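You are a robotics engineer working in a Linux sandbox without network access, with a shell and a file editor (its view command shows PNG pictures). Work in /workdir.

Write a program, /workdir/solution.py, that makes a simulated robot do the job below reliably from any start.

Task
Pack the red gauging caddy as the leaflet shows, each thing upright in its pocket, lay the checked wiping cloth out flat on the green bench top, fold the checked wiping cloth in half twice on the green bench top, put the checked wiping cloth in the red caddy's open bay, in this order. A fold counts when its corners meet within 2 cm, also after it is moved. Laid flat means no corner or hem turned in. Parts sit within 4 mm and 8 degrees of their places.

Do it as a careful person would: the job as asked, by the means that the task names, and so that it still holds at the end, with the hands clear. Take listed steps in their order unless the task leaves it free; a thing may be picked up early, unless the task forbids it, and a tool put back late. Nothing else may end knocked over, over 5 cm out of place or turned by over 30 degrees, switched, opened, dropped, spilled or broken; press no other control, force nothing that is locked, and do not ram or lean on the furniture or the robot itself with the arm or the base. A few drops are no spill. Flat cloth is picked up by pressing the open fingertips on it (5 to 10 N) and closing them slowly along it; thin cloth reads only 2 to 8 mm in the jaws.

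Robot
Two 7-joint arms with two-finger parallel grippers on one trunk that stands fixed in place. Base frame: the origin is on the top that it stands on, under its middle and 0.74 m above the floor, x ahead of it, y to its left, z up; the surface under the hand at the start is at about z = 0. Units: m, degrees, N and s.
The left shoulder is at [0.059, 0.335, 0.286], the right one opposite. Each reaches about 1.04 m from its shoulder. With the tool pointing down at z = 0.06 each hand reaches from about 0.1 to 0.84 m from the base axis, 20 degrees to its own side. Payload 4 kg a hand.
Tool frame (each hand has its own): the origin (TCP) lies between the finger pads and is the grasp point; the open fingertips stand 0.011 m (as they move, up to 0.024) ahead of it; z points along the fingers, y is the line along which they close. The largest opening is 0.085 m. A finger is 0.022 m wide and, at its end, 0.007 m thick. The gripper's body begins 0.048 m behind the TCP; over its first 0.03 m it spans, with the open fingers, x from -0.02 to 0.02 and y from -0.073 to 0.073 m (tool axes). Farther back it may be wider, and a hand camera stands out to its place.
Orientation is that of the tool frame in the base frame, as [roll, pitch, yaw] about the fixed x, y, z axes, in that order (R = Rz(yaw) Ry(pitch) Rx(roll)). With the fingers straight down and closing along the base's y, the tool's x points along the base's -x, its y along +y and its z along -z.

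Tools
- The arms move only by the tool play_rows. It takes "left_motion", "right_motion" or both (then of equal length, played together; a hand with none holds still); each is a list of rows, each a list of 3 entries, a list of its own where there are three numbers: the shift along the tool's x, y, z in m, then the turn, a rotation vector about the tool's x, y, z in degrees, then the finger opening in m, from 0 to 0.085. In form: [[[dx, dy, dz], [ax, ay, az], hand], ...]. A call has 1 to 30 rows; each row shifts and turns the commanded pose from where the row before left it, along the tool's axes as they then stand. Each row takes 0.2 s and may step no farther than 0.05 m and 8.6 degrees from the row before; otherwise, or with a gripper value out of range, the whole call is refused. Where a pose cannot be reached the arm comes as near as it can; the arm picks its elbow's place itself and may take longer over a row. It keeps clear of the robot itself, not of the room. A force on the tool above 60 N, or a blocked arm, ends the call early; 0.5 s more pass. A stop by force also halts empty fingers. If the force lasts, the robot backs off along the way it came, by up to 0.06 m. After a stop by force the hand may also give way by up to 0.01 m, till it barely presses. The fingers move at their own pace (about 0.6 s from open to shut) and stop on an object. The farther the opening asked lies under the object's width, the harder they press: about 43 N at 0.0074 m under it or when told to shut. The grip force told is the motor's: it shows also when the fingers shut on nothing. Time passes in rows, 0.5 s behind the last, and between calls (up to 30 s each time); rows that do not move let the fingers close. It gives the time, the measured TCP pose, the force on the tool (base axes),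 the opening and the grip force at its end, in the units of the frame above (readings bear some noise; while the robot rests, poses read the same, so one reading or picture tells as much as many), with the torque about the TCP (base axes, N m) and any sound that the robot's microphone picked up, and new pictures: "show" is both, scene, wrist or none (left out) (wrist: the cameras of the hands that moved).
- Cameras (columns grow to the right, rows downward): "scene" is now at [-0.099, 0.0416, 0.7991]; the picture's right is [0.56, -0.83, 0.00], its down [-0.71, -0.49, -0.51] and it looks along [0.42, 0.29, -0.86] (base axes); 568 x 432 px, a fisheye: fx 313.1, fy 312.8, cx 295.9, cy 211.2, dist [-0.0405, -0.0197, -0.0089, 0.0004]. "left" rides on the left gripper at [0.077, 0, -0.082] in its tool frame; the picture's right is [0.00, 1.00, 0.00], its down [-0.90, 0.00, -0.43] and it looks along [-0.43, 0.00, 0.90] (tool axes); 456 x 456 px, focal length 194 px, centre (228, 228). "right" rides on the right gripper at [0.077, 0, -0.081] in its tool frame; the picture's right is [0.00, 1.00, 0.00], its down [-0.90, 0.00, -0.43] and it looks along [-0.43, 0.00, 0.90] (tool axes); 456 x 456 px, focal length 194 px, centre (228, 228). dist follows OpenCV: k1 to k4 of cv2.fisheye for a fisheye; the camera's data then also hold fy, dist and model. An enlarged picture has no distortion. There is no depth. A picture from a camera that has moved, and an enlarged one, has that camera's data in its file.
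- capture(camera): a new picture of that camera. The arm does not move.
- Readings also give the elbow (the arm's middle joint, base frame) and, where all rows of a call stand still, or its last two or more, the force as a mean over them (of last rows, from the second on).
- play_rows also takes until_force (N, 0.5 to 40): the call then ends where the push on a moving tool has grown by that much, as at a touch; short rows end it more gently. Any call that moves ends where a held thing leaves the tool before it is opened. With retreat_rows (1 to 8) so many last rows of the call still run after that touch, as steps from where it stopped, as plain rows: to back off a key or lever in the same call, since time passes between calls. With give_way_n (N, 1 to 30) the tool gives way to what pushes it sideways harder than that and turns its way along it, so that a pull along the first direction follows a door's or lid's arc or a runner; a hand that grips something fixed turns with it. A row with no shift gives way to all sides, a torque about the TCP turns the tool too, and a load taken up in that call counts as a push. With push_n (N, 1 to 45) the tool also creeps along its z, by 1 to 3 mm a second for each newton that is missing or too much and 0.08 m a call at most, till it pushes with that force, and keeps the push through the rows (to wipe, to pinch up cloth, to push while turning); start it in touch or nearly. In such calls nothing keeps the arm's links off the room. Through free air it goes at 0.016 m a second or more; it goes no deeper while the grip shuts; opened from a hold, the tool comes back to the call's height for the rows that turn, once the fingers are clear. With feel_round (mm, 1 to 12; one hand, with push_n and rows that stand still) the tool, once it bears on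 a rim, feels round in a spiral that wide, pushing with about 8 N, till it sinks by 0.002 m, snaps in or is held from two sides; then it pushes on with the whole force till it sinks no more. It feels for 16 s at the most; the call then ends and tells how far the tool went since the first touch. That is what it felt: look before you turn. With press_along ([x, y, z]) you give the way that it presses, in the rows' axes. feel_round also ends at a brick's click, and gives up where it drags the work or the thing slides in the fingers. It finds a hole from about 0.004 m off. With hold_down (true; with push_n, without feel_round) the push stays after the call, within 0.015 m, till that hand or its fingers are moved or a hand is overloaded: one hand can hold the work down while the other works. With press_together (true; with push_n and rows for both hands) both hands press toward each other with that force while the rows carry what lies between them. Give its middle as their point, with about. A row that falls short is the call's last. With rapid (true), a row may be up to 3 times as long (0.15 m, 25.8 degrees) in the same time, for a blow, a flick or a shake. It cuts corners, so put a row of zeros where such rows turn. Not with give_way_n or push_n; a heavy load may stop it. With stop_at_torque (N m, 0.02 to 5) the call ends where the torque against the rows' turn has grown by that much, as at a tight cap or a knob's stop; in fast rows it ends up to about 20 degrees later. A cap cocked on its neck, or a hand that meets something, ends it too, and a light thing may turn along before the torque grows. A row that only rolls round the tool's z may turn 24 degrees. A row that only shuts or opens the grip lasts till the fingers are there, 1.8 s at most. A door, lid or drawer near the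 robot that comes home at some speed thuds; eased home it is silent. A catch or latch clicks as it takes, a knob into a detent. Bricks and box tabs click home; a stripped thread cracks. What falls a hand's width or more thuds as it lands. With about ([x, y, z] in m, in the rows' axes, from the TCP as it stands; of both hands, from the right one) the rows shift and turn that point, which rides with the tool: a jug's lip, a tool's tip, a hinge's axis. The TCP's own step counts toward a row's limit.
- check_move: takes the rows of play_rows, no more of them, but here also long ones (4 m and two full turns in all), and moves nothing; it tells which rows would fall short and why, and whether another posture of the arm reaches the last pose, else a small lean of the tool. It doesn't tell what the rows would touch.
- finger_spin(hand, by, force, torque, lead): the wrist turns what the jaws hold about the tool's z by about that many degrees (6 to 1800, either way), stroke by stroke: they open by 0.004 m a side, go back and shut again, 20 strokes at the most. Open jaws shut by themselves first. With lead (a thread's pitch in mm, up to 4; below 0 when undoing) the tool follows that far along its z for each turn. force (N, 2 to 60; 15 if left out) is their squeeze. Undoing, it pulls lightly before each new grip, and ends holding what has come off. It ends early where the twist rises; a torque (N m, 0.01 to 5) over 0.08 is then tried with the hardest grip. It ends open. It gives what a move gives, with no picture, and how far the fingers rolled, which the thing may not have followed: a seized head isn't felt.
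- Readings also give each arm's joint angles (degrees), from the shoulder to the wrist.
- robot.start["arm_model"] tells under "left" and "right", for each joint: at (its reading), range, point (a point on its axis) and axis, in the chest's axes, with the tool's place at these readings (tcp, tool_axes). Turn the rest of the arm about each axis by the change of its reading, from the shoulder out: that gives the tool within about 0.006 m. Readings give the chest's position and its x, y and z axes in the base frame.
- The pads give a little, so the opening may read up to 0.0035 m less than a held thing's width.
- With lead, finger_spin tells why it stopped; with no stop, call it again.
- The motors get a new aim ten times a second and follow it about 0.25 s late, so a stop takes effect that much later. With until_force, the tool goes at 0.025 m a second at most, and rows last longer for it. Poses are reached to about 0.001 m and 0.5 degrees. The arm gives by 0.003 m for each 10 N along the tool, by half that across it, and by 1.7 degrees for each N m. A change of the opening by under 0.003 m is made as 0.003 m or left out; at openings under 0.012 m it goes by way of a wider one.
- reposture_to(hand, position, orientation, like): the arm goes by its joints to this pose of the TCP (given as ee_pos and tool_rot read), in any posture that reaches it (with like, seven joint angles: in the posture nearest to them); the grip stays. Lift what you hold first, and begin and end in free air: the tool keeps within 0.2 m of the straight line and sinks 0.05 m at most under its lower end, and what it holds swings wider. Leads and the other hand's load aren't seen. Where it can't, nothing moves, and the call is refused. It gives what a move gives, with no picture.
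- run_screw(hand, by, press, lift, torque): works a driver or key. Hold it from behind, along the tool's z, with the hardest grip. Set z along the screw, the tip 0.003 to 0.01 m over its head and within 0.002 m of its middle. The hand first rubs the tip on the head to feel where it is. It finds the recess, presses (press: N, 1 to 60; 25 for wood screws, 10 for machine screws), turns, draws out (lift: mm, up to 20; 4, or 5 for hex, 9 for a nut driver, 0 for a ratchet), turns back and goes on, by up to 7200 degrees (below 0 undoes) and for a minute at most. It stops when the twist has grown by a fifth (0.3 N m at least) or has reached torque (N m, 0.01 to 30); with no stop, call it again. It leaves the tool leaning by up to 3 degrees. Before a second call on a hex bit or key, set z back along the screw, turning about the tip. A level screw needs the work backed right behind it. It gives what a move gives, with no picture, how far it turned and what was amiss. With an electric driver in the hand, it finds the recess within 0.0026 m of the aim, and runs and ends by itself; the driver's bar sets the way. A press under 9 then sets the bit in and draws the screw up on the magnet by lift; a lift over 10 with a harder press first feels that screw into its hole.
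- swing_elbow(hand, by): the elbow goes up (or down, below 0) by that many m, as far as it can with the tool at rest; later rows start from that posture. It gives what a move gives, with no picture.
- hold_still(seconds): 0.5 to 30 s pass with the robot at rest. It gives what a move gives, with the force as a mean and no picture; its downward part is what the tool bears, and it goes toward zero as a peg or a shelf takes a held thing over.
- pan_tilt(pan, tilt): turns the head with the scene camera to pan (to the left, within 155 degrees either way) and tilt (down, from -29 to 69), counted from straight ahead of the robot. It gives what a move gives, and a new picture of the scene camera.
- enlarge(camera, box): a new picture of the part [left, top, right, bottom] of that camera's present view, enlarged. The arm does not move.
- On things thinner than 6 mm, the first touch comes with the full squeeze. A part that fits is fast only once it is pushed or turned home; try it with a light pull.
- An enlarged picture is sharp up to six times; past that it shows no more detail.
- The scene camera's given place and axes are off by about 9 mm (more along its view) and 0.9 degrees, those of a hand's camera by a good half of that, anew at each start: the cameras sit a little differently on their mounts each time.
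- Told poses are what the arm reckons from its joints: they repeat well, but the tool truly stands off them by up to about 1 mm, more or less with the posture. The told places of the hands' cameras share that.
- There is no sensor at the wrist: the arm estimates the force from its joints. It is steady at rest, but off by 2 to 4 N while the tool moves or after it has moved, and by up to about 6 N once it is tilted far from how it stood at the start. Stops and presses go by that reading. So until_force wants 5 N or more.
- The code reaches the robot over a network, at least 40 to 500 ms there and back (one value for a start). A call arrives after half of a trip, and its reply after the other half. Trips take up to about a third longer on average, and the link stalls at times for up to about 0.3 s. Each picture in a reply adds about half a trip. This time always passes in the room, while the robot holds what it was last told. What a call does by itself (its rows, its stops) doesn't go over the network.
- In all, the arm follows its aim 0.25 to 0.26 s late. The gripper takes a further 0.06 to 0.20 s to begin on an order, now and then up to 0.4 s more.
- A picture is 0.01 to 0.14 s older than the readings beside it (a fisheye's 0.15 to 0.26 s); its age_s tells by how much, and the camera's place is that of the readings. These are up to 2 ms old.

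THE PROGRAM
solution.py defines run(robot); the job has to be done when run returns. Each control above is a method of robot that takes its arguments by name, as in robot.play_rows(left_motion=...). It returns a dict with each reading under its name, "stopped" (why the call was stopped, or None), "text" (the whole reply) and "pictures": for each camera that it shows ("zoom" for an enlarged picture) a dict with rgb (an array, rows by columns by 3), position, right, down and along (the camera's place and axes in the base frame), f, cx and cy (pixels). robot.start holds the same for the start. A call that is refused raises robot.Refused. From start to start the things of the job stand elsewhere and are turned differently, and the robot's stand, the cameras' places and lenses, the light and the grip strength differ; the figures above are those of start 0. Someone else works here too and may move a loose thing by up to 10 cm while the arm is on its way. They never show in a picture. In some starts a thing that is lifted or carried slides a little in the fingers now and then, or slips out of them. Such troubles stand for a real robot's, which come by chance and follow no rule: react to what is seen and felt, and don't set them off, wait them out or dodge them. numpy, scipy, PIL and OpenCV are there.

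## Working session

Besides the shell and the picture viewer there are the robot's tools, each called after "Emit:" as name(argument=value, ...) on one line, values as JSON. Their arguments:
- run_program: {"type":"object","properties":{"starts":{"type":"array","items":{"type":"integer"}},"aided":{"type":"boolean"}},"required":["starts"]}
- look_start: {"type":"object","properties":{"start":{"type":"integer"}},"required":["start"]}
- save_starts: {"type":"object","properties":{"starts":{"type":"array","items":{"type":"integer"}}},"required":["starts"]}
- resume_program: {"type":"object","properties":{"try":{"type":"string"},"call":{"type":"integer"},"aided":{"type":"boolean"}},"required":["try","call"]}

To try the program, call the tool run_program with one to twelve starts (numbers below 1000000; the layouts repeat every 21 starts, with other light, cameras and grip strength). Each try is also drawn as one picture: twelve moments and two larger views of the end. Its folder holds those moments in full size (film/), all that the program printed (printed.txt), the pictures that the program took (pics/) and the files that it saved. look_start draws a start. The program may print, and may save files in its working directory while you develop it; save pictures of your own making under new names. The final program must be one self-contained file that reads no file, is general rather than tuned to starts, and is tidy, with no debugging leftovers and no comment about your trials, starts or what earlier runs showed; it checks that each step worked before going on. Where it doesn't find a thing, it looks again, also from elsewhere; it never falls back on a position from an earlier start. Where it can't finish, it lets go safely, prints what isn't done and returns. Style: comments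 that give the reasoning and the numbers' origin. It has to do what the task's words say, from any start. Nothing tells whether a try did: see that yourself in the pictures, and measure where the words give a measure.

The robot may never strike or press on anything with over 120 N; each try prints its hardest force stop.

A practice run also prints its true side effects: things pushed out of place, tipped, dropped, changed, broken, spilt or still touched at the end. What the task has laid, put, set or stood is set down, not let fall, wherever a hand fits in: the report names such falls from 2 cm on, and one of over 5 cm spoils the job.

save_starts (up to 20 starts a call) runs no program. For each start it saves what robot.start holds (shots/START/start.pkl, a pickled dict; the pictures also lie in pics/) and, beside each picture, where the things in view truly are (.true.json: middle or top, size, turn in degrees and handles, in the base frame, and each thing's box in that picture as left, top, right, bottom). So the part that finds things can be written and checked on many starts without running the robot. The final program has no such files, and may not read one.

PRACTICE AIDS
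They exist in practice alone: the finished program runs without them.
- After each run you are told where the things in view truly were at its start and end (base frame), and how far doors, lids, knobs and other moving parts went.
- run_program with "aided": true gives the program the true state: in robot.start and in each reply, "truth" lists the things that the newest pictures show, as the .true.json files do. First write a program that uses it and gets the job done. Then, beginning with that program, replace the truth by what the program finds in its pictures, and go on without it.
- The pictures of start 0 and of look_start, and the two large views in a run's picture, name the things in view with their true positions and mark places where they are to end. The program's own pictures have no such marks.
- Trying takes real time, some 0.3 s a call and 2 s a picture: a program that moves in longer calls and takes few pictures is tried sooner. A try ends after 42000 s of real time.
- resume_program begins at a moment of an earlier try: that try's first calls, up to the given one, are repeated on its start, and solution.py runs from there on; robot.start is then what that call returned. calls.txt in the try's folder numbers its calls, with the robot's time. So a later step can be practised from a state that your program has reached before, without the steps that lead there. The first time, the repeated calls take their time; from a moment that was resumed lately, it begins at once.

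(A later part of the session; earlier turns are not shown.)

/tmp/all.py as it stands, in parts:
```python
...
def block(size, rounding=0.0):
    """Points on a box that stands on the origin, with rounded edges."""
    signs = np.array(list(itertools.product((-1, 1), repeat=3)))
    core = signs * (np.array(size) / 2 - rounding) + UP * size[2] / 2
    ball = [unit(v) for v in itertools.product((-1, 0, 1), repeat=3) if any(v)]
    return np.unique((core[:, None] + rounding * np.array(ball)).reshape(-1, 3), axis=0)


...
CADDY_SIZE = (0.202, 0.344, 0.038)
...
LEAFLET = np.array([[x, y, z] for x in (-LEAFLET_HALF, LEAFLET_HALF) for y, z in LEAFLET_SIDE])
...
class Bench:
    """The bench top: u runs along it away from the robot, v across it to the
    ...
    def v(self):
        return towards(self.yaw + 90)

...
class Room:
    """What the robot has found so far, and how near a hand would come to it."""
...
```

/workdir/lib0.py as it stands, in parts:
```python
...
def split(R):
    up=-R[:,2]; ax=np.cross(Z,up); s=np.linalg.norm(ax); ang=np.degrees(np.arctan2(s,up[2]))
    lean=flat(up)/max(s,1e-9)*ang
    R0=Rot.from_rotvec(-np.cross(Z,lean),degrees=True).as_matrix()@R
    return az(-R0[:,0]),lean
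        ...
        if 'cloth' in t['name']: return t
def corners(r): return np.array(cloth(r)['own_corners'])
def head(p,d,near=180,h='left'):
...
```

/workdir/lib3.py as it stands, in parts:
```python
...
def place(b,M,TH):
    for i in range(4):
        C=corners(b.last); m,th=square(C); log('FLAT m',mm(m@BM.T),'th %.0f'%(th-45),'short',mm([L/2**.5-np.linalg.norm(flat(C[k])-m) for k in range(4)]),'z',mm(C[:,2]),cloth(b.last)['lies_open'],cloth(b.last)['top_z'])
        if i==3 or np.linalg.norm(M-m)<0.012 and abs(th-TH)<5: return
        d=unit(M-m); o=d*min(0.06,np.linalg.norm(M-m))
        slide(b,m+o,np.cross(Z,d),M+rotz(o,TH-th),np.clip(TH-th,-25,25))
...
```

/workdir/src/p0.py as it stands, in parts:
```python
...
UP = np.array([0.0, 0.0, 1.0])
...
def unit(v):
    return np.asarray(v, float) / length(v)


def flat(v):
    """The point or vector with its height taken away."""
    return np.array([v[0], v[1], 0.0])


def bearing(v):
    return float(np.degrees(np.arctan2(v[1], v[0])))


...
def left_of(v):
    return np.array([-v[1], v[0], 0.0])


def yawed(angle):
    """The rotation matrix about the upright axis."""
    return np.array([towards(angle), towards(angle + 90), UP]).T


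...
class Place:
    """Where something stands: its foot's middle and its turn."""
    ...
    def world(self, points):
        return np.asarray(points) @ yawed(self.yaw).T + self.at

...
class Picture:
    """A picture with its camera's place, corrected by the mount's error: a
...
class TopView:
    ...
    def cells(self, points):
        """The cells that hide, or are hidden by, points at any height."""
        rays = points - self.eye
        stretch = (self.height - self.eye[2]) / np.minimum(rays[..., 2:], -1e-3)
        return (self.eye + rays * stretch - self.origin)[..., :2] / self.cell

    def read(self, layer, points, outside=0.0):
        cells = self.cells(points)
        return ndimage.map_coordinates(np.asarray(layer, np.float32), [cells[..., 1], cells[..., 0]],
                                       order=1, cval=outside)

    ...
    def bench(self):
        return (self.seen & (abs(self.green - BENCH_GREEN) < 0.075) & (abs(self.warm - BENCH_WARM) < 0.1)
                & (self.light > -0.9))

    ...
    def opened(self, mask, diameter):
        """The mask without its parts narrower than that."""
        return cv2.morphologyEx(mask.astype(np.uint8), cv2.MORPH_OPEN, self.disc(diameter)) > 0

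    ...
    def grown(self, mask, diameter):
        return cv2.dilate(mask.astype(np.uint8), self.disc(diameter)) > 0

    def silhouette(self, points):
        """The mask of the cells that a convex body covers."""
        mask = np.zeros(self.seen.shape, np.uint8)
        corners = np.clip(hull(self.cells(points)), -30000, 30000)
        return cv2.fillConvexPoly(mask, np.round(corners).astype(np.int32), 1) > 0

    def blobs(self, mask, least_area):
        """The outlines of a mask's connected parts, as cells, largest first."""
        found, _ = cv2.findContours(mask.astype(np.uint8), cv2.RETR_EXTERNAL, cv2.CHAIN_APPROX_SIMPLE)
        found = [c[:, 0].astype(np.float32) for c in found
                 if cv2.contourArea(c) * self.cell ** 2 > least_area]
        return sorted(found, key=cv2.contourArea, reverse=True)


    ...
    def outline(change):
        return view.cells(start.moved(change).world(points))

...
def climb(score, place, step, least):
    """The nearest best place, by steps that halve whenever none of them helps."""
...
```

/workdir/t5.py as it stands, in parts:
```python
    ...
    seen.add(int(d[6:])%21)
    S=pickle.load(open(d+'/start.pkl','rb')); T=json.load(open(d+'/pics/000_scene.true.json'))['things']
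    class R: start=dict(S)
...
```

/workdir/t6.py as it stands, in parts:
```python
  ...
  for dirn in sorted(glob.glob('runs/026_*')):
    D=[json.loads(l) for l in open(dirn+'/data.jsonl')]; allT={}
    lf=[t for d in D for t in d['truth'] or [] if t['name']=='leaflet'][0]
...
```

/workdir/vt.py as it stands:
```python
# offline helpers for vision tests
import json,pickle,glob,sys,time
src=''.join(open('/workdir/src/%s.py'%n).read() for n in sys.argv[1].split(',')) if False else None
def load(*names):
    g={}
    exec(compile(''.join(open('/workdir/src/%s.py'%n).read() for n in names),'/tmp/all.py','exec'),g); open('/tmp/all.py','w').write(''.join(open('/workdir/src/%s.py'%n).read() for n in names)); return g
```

View /tmp/a.png

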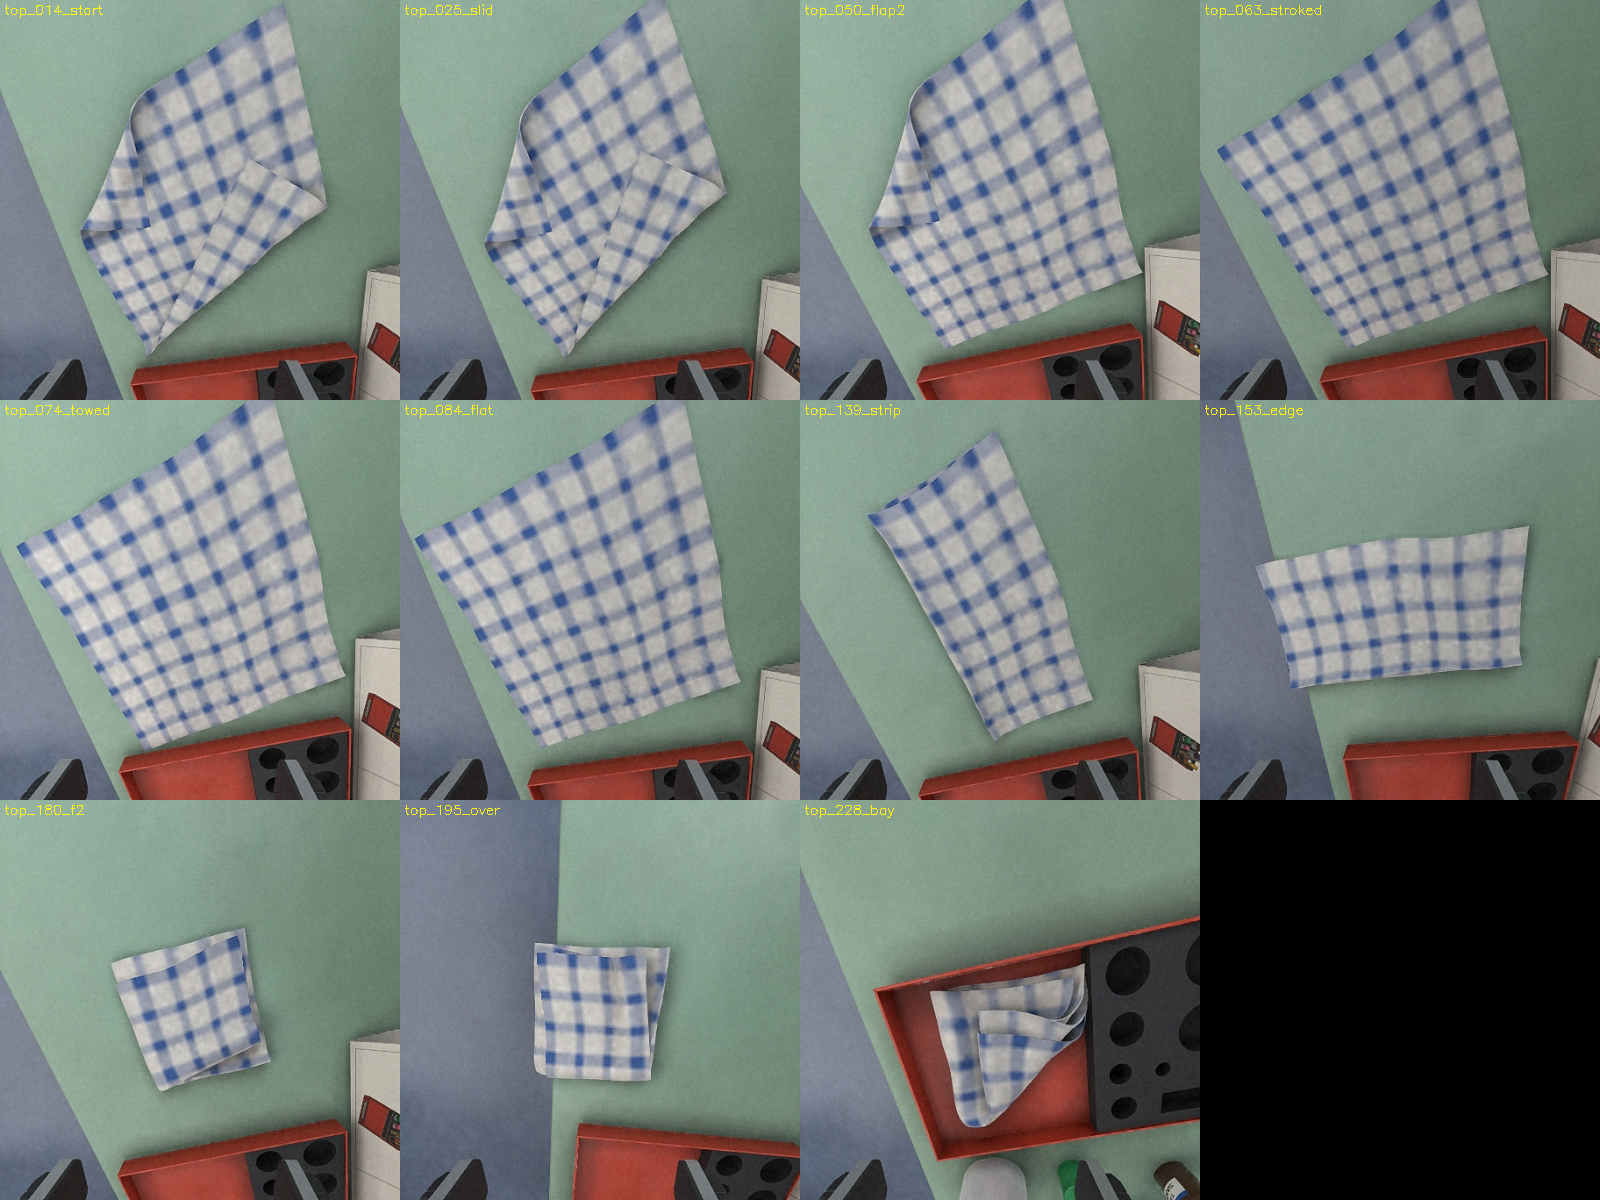

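```bash
cd /workdir; grep -n "def offs" -A3 lib*.py | cut -c1-260; for d in runs/02[1-5]_*; do echo "${d:5} $(grep -hE "VAR|nip |nips|^ *M1 [^p]|M1 pr|^F2|BAY.*spread|F2.*spread" $d/log.txt | sed -E 's/.*nip (l|r)[a-z]* w ([0-9]+) touch ([-0-9.]+) -> ([0-9.]+).*/\1\2:\4/; s/.*nips ([0-9.]+ [0-9.]+).*/\1/; s/.*M1 pr.*lean/ln/; s/VAR.*//' | tr '\n' ' ' | tr -s ' '| cut -c1-130)"; done
```

```text
lib1.py:81:def offs(b,tag,pairs,d):
lib1.py-82-    C=corners(b.last); c=np.cross(Z,d)
lib1.py-83-    log(tag,' '.join('%d-%d:%s'%(i,j,mm([(C[i]-C[j])@d,(C[i]-C[j])@c,C[i,2]])) for i,j in pairs),cloth(b.last)['lies_open'],cloth(b.last)['top_z'])
lib1.py-84-def fold1(b,kind,a1,h1,a2,h2):
021_start0  ln 43 l38:2.9 r38:0.0 
021_start1  ln 41 l38:2.3 r38:2.0 M1 2-1:8,-5,12 3-0:10,-3,3 0.52 0.017 F2 max 13 | 0,0,6 4,-6,5 3,-10,4 -7,-3,1 | open 0.27 top 30 F2 abs 82
021_start10  ln 42 l38:2.9 r38:2.4 M1 2-1:10,-6,11 3-0:5,-7,3 0.52 0.017 F2 max 16 | 0,0,8 2,-2,4 1,0,3 -10,8,1 | open 0.27 top 28 F2 abs 830,
021_start11  ln 41 l38:3.2 r38:2.8 M1 2-1:9,-8,6 3-0:5,-5,3 0.52 0.017 F2 max 16 | 0,0,7 1,-4,4 -4,-6,3 -13,2,1 | open 0.28 top 28 F2 abs 836,
021_start12  ln 40 l38:2.9 r38:2.9 M1 2-1:8,-3,11 3-0:7,-5,3 0.52 0.017 F2 max 12 | 0,0,6 2,-5,4 -1,-4,3 -8,0,1 | open 0.26 top 29 F2 abs 830,
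021_start13  ln 41 l38:2.4 r38:2.4 M1 2-1:10,-8,11 3-0:7,-3,3 0.52 0.017 F2 max 16 | 0,0,5 5,-4,3 1,-4,2 -8,6,1 | open 0.28 top 28 F2 abs 831,
021_start4  ln 40 l38:2.3 r38:2.6 M1 2-1:5,-6,10 3-0:6,-7,3 0.52 0.018 F2 max 11 | 0,0,5 -1,-2,3 -4,-4,3 -10,3,1 | open 0.27 top 28 F2 abs 83
021_start5  ln 38 l38:3.2 r38:2.4 M1 2-1:6,-12,10 3-0:21,-11,2 0.54 0.019 F2 max 17 | 0,0,15 -3,-4,8 12,-9,7 6,4,1 | open 0.27 top 28 F2 abs 
021_start6  ln 40 l38:2.5 r38:2.5 M1 2-1:13,-6,8 3-0:10,-7,3 0.53 0.018 F2 max 17 | 0,0,8 6,-5,3 2,-6,3 -9,1,1 | open 0.28 top 26 F2 abs 829,
021_start7  ln 39 l38:2.3 r38:2.3 M1 2-1:8,-8,11 3-0:7,-8,3 0.53 0.016 F2 max 15 | 0,0,5 2,-4,3 -4,-6,3 -11,3,1 | open 0.27 top 27 F2 abs 831
021_start8  ln 41 l38:2.9 r38:2.4 M1 2-1:14,-7,12 3-0:8,-8,3 0.53 0.017 F2 max 16 | 0,0,7 1,-5,3 1,-10,2 -11,0,1 | open 0.28 top 26 F2 abs 82
021_start9  ln 41 l38:2.5 r38:2.8 M1 2-1:6,-5,12 3-0:8,-5,3 0.52 0.018 F2 max 11 | 0,0,6 3,-3,3 0,-4,3 -6,4,1 | open 0.28 top 28 F2 abs 834,-
022_start0  ln 38 l38:2.9 r38:2.0 M1 2-1:6,-7,11 3-0:8,-4,3 0.53 0.017 F2 max 21 | 0,0,8 -13,-9,7 7,-14,7 1,-6,1 | open 0.27 top 30 F2 abs 82
022_start1  ln 39 l38:2.3 r38:2.3 M1 2-1:5,-7,8 3-0:8,-5,3 0.53 0.017 F2 max 12 | 0,0,7 3,-4,5 1,-4,2 -4,4,1 | open 0.27 top 29 F2 abs 828,-1
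022_start12  
022_start14  
022_start16  ln 42 l38:2.9 r38:2.4 M1 2-1:6,-8,11 3-0:6,-12,3 0.53 0.017 F2 max 17 | 0,0,11 -2,1,7 2,2,5 -4,13,1 | open 0.26 top 29 F2 abs 828
022_start2  
022_start4  ln 38 l38:2.6 r38:2.6 M1 2-1:10,-5,10 3-0:9,-2,3 0.53 0.017 F2 max 15 | 0,0,7 2,-9,5 8,-11,3 -1,-4,1 | open 0.27 top 31 F2 abs 82
022_start5  ln 41 l38:2.4 r38:2.4 M1 2-1:9,-7,10 3-0:9,-9,2 0.53 0.016 F2 max 13 | 0,0,6 4,-2,4 5,-1,3 -2,9,1 | open 0.27 top 28 F2 abs 820,-
022_start6  ln 39 l38:2.8 r38:2.5 M1 2-1:20,-25,13 3-0:5,-10,3 0.51 0.018 F2 max 34 | 0,0,9 -1,3,7 8,-16,17 -13,5,1 | open 0.28 top 29 F2 abs
022_start7  ln 39 l38:2.3 r38:2.8 M1 2-1:8,-5,11 3-0:10,-3,3 0.53 0.017 F2 max 13 | 0,0,10 6,-8,3 5,-9,3 -4,-1,1 | open 0.27 top 25 F2 abs 82
022_start8  ln 40 l38:2.9 r38:2.9 M1 2-1:10,-3,12 3-0:9,-2,3 0.52 0.018 F2 max 18 | 0,0,7 3,-7,6 6,-16,9 -4,-11,1 | open 0.27 top 25 F2 abs 8
022_start9  ln 38 l38:2.8 r38:2.5 M1 2-1:21,-7,7 3-0:15,-5,1 0.53 0.016 F2 max 21 | 0,0,11 7,-4,4 13,-10,3 -7,-3,1 | open 0.28 top 28 F2 abs 
023_start21  ln 40 l38:3.5 r38:1.9 M1 2-1:22,-3,9 3-0:13,-5,2 0.53 0.028 F2 max 20 | 0,0,7 11,-5,3 12,-4,2 -8,1,1 | open 0.27 top 24 F2 abs 82
023_start22  ln 39 l38:3.2 r38:2.4 M1 2-1:5,-5,12 3-0:5,-3,3 0.52 0.017 F2 max 14 | 0,0,7 0,-4,6 4,-13,6 -1,-6,1 | open 0.27 top 32 F2 abs 824
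023_start23  ln 38 l38:3.6 r38:2.3 M1 2-1:8,-2,10 3-0:1,2,3 0.52 0.017 F2 max 22 | 0,0,3 -15,-6,2 6,3,3 -1,7,1 | open 0.26 top 35 F2 abs 828,-
023_start24  ln 39 l38:4.8 r38:2.3 M1 2-1:9,-5,11 3-0:12,1,3 0.53 0.018 F2 max 16 | 0,0,7 4,-8,6 8,-13,4 -1,-6,1 | open 0.28 top 30 F2 abs 821
023_start25  ln 38 l38:3.2 r38:2.5 M1 2-1:3,-5,11 3-0:6,-2,3 0.52 0.017 F2 max 11 | 0,0,9 -4,-7,6 1,-4,5 -1,3,1 | open 0.26 top 29 F2 abs 824,
023_start26  ln 38 l38:3.6 r38:2.4 M1 2-1:5,-4,10 3-0:2,1,3 0.52 0.017 F2 max 13 | 0,0,10 -6,-7,5 0,-11,4 -6,-6,1 | open 0.26 top 41 F2 abs 82
023_start27  ln 38 l38:3.6 r38:2.4 M1 2-1:9,-5,10 3-0:9,1,3 0.52 0.016 F2 max 18 | 0,0,8 4,-9,6 10,-14,5 0,-8,1 | open 0.27 top 31 F2 abs 817,
023_start28  ln 38 l38:3.5 r38:2.9 M1 2-1:7,-7,12 3-0:12,-3,3 0.53 0.017 F2 max 17 | 0,0,8 4,-8,6 3,-17,7 -4,-8,1 | open 0.27 top 29 F2 abs 82
023_start29  ln 40 l38:2.4 r38:2.4 M1 2-1:6,-3,11 3-0:11,-1,3 0.52 0.017 F2 max 14 | 0,0,6 5,-8,5 6,-12,4 0,-7,1 | open 0.27 top 30 F2 abs 820
023_start30  ln 39 l38:3.2 r38:2.3 M1 2-1:8,-4,12 3-0:7,-3,3 0.52 0.018 F2 max 12 | 0,0,7 1,-7,5 6,-7,4 -3,1,1 | open 0.26 top 29 F2 abs 823,-
023_start31  ln 39 l38:2.8 r38:2.3 M1 2-1:12,1,16 3-0:9,4,3 0.52 0.017 F2 max 14 | 0,0,7 4,-11,4 6,-12,2 -6,-8,1 | open 0.27 top 27 F2 abs 824
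023_start32  ln 38 l38:2.7 r38:2.5 M1 2-1:4,-6,11 3-0:7,-5,3 0.52 0.017 F2 max 32 | 0,0,13 -21,-4,7 11,-9,9 6,-3,1 | open 0.27 top 28 F2 abs 8
024_start33  ln 39 l38:2.9 r38:1.2 
024_start34  ln 39 l38:2.8 r38:0.0 
024_start35  ln 38 l38:2.4 r38:2.0 M1 2-1:36,-6,11 3-0:35,-3,3 0.46 0.019 F2 max 42 | 0,0,12 11,0,7 42,-5,7 6,0,1 | open 0.23 top 41 F2 abs 79
024_start36  ln 39 l38:2.1 r38:2.3 M1 2-1:8,17,15 3-0:-2,17,2 0.5 0.018 F2 max 40 | 0,0,6 -32,-25,4 -15,-11,4 -24,-23,1 | open 0.27 top 23 F2 
024_start37  ln 38 l38:2.1 r38:0.0 
024_start38  ln 38 l38:2.7 r38:0.0 
024_start39  ln 38 l38:2.0 r38:2.4 M1 2-1:2,-20,9 3-0:5,-15,3 0.52 0.023 F2 max 36 | 0,0,2 1,10,2 -19,-4,3 13,13,1 | open 0.28 top 28 F2 abs 8
024_start40  ln 38 l38:2.8 r38:1.2 
024_start41  ln 38 l38:2.3 r38:1.5 M1 2-1:41,21,7 3-0:-30,17,3 0.52 0.029 F2 max 49 | 0,0,5 -33,-29,1 1,6,4 -39,-13,1 | open 0.28 top 28 F2 ab
024_start42  ln 38 l38:3.2 r38:2.4 M1 2-1:-14,-3,10 3-0:-15,-1,4 0.46 0.033 F2 max 19 | 0,0,8 -16,-2,4 -18,-4,4 -4,1,1 | open 0.24 top 33 F2 a
024_start43  ln 39 l38:2.0 r38:2.4 M1 2-1:5,-2,12 3-0:1,0,3 0.52 0.028 F2 max 16 | 0,0,8 -2,-11,5 1,-16,4 -4,-8,1 | open 0.27 top 33 F2 abs 82
024_start44  ln 38 l38:2.3 r38:0.0 
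025_start45  ln 39 2.4 2.4 M1 2-1:10,-3,12 3-0:9,1,2 0.53 0.017 F2 max 12 | 0,0,6 5,-8,4 6,-10,3 -5,-5,1 | open 0.27 top 32 F2 abs 823,6,6 828
025_start46  ln 38 2.3 3.1 M1 2-1:22,-4,9 3-0:18,-5,2 0.53 0.03 F2 max 22 | 0,0,6 14,-4,4 13,-8,3 -8,-2,1 | open 0.28 top 29 F2 abs 816,-1,6 8
025_start47  ln 39 6.1 2.4 M1 2-1:2,-68,9 3-0:259,153,2 0.57 0.056 
025_start48  ln 41 3.1 2.3 M1 2-1:6,-4,10 3-0:7,-3,3 0.52 0.017 F2 max 12 | 0,0,7 4,-4,4 4,1,3 -2,6,1 | open 0.26 top 43 F2 abs 824,-4,7 828,-
025_start49  ln 39 8.1 1.9 M1 2-1:28,-67,13 3-0:278,112,1 0.59 0.055 
025_start50  ln 39 3.8 2.9 M1 2-1:35,-19,6 3-0:8,-1,3 0.53 0.018 F2 max 37 | 0,0,10 2,-8,5 20,-20,5 -11,0,1 | open 0.28 top 36 F2 abs 826,13,1
025_start51  ln 39 1.9 1.6 M1 2-1:39,-22,8 3-0:53,-19,1 0.57 0.029 
025_start52  ln 39 2.9 2.4 M1 2-1:20,-3,9 3-0:7,-1,4 0.53 0.031 F2 max 20 | 0,0,7 1,-6,5 10,-7,4 -10,-4,1 | open 0.27 top 26 F2 abs 824,0,7 82
025_start53  ln 39 2.9 2.6 M1 2-1:6,-4,12 3-0:12,-3,3 0.52 0.017 F2 max 14 | 0,0,6 6,-6,4 1,-3,3 -5,4,1 | open 0.26 top 28 F2 abs 825,-2,6 831
025_start54  ln 39 3.1 3.1 M1 2-1:11,-4,12 3-0:12,1,3 0.53 0.018 F2 max 16 | 0,0,8 8,-4,2 4,-7,2 -7,0,1 | open 0.28 top 23 F2 abs 827,4,8 836,
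025_start55  ln 39 2.7 3.1 M1 2-1:9,-5,11 3-0:9,-1,3 0.53 0.017 F2 max 12 | 0,0,7 4,-8,5 6,-9,3 -3,-3,1 | open 0.27 top 30 F2 abs 823,7,7 827,
025_start56  ln 40 2.4 2.7 M1 2-1:16,-4,9 3-0:12,-1,3 0.53 0.017 F2 max 17 | 0,0,7 6,-8,5 11,-9,3 -6,-6,1 | open 0.28 top 31 F2 abs 824,5,7 83
```

```bash
cd /workdir; cat > src/p4.py <<'E'


# ---------------------------------------------------------------- seeing the cloth

# The cloth is a square with eight checks to a side. Two of its hems run along the
# outer edge of a blue stripe, whose middle lies STRIPE from them.
SIDE, CHECK, STRIPE = 0.316, 0.0395, 0.0065
CORNERS = np.array([[1, 1, 0], [-1, 1, 0], [-1, -1, 0], [1, -1, 0]]) * SIDE / 2


def fit_line(points, along, tolerance):
    """A point and the direction of the line that most points lie on; `along` is a first guess."""
    middle = np.median(points, 0)
    for softness in (8, 4, 2, 1, 1):
        weight = 1 / (1 + ((points - middle) @ left_of(along) / (tolerance * softness)) ** 2) ** 2
        middle = weight @ points / weight.sum()
        x, y = (points - middle) @ along, (points - middle) @ left_of(along)
        along = unit(along + left_of(along) * (weight @ (x * y)) / (weight @ (x * x) + 1e-9))
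    return middle, along


def mirrored(points, on, along):
    normal = left_of(along)
    return points - 2 * np.multiply.outer((points - on) @ normal, normal)


class ClothView(TopView):
    """A view of the cloth from above. Its outline is traced only where it borders
    on the bench top: the floor and the leaflet are too like it in colour."""

    def __init__(self, picture, centre, room, half=0.3, cell=0.001):
        super().__init__(picture, centre, half, cell, height=0.003)
        self.room = room
        box = block(CADDY_SIZE) + 0.003 * np.sign(block(CADDY_SIZE))
        hidden = self.silhouette(room.caddy.world(box)) | self.grown(self.silhouette(room.leaflet.world(LEAFLET)), 0.02)
        self.top = self.seen & (self.green > 0.065) & (self.warm < 0.12) & (self.light > -1.3)
        plain = self.seen & ~hidden & (self.green <= 0.065) & (self.warm < 0.15) & (self.light > -1.3)
        plain &= self.grid @ room.bench.v < room.bench.edge - 0.003
        self.blue = -self.warm
        self.mask = np.zeros_like(plain)
        # The cloth is the patch with stripes, which make its blueness vary.
        for blob in self.blobs(self.opened(plain, 0.008), 0.004):
            inside = cv2.fillPoly(np.zeros(plain.shape, np.uint8), [blob.astype(np.int32)], 1) > 0
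            if self.blue[inside].std() > 0.04:
                self.mask = plain & self.grown(inside, 0.008)
                break
        self.area = self.mask.sum() * cell ** 2
        rim = self.mask & self.grown(self.top, 2 * cell)
        self.outline = flat_all(self.grid[rim])

    def corner(self, near, outward, within=0.03):
        """The point of the outline near a place that juts out farthest that way."""
        points = self.outline[np.linalg.norm(self.outline - near, axis=1) < within]
        return points[(points @ outward).argmax()] if len(points) else None

    def square(self):
        """Where the cloth would lie if it were flat: the square that holds the whole
        outline and has most of it on its sides."""
        def beyond(place):
            return abs(place.local(self.outline))[:, :2].max(1) - SIDE / 2

        def score(place):
            out = beyond(place)
            return np.mean(1 / (1 + (out / 0.003) ** 2) - np.clip(out - 0.003, 0, 0.03) * 100)

        starts = []
        for yaw in self.room.bench.yaw + np.arange(-25, 65, 3):
            local = self.outline @ yawed(yaw)
            ends = np.array([local.min(0) + SIDE / 2, local.max(0) - SIDE / 2])
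            starts += [Place(yawed(yaw) @ [x, y, 0], yaw) for x in ends[:, 0] for y in ends[:, 1]]
        return climb(score, max(starts, key=score), 0.004, 0.0005)[0]

    def stripes(self, points, across):
        """The stripes' wave at these points, whose places across the stripes are given:
        its strength, and how far from across = 0 the nearest stripe's middle lies."""
        blue = self.read(self.blue, points)
        wave = np.mean((blue - blue.mean()) * np.exp(2j * np.pi * across / CHECK))
        return abs(wave), np.angle(wave) * CHECK / (2 * np.pi)
E
cat >> src/p0.py <<'E'
E
python - <<'E'
s=open('/workdir/src/p0.py').read()
s=s.replace('''    """The point or vector with its height taken away."""
    return np.array([v[0], v[1], 0.0])''','''    """The point or vector, or several, with the height taken away."""
    return np.asarray(v, float)[..., :2] @ np.eye(2, 3)''')
open('/workdir/src/p0.py','w').write(s)
s=open('/workdir/src/p4.py').read().replace('flat_all','flat'); open('/workdir/src/p4.py','w').write(s)
E
cat > cv.py <<'E'
# offline cloth data (runs 021-025): pictures roughly calibrated by a shift
from vt import *
globals().update(load('p0','p1','p2','p3','p4')); np.set_printoptions(precision=1,suppress=True,linewidth=200)
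LF={}
for d in glob.glob('shots/*'):
    LF[int(d[6:])%21]=[t for t in json.load(open(d+'/pics/000_scene.true.json'))['things'] if t['name']=='leaflet'][0]
def items(tag,runs='runs/02[1-5]_*'):
    for dirn in sorted(glob.glob(runs)):
        for l in open(dirn+'/data.jsonl'):
            d=json.loads(l)
            if 'cloth' in d and d['file'].endswith('_'+tag+'.png'):
                data=dict(d['cam']); data['rgb']=cv2.imread(dirn+'/'+d['file'])[:,:,::-1]
                lf=LF[int(dirn.split('start')[1])%21]
                room=Room(Bench(45,-.24,1.24,-.42,.272),Place(np.array([.269,.375,0]),45),Place(flat(lf['centre']),lf['yaw']+180))
                C=np.array(d['cloth']['own_corners'])
                yield dirn[5:].replace('start',''),Picture(data,np.eye(3),np.zeros(6)),room,C,d['cloth']
def draw(v,pts=(),col=(0,0,255)):
    im=np.ascontiguousarray(v.rgb[...,::-1]).astype(np.uint8)
    for p in v.outline: x,y=v.cells(p+UP*v.height).round().astype(int); im[y,x]=(0,255,255)
    for p in pts: cv2.circle(im,tuple(v.cells(flat(p)+UP*v.height).round().astype(int).tolist()),3,col,1)
    return im
def sheet(ims,cols,size,out='/tmp/a.png'):
    ims=[cv2.resize(i,(size,size),interpolation=cv2.INTER_AREA) for i in ims]
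    while len(ims)%cols: ims.append(ims[0]*0)
    cv2.imwrite(out,np.vstack([np.hstack(ims[i:i+cols]) for i in range(0,len(ims),cols)]))
E
cat > /tmp/d.py <<'E'
import sys; sys.path.insert(0,'/workdir')
from cv import *
ims=[]
for n,(name,p,room,C,t) in enumerate(items('slid')):
    t0=time.time(); v=ClothView(p,flat(C[1]+C[3])/2,room); S=v.square(); Q=S.world(CORNERS); dt=time.time()-t0
    th=bearing(C[3]-C[1])+45
    print(name,'area %.2f'%(v.area/SIDE**2),'dth %.1f'%(S.yaw-th),(Q[1]-C[1])[:2]*1000,(Q[3]-C[3])[:2]*1000,'%.2f'%dt) if n%4==0 else 0
    if n%7==0: ims.append(draw(v,Q))
sheet(ims,4,400)
E
python /tmp/d.py
```

```text
021_0 area 0.70 dth 1.8 [ -1.9 -19.7] [ 7.7 -0.9] 0.11
021_12 area 0.65 dth 2.5 [-10.8 -20.2] [-4.8  3. ] 0.08
021_6 area 0.65 dth 2.8 [-14.1 -28.9] [-11.2  -4.5] 0.08
022_0 area 0.70 dth 1.6 [ -2.7 -19.5] [ 6.3 -2.4] 0.07
022_5 area 0.70 dth 1.8 [-19.4 -19.2] [-11.6  -1.3] 0.08
022_9 area 0.69 dth 2.4 [ -0.5 -16.5] [7.5 7.1] 0.08
023_24 area 0.68 dth 3.1 [-11.4 -21.9] [-8.8  4.8] 0.07
023_28 area 0.67 dth 0.6 [-18.4 -10.4] [-4.8  0.4] 0.08
023_32 area 0.69 dth 0.8 [-14.5  -3.1] [-1.9  8.7] 0.08
024_36 area 0.66 dth 0.5 [-21.1  -6.1] [-6.8  3. ] 0.08
024_40 area 0.72 dth 1.1 [-12.  -15.9] [-0.3 -2.3] 0.07
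024_44 area 0.69 dth 2.6 [ -5.2 -24.2] [ 0.1 -0.6] 0.08
025_48 area 0.69 dth 2.6 [ -0.6 -23.4] [5.1 0.4] 0.08
025_52 area 0.69 dth 2.6 [-11.6 -23.9] [-6.1 -0.2] 0.07
025_56 area 0.68 dth 2.8 [-13.1 -25.9] [-9.  -1.6] 0.07
```

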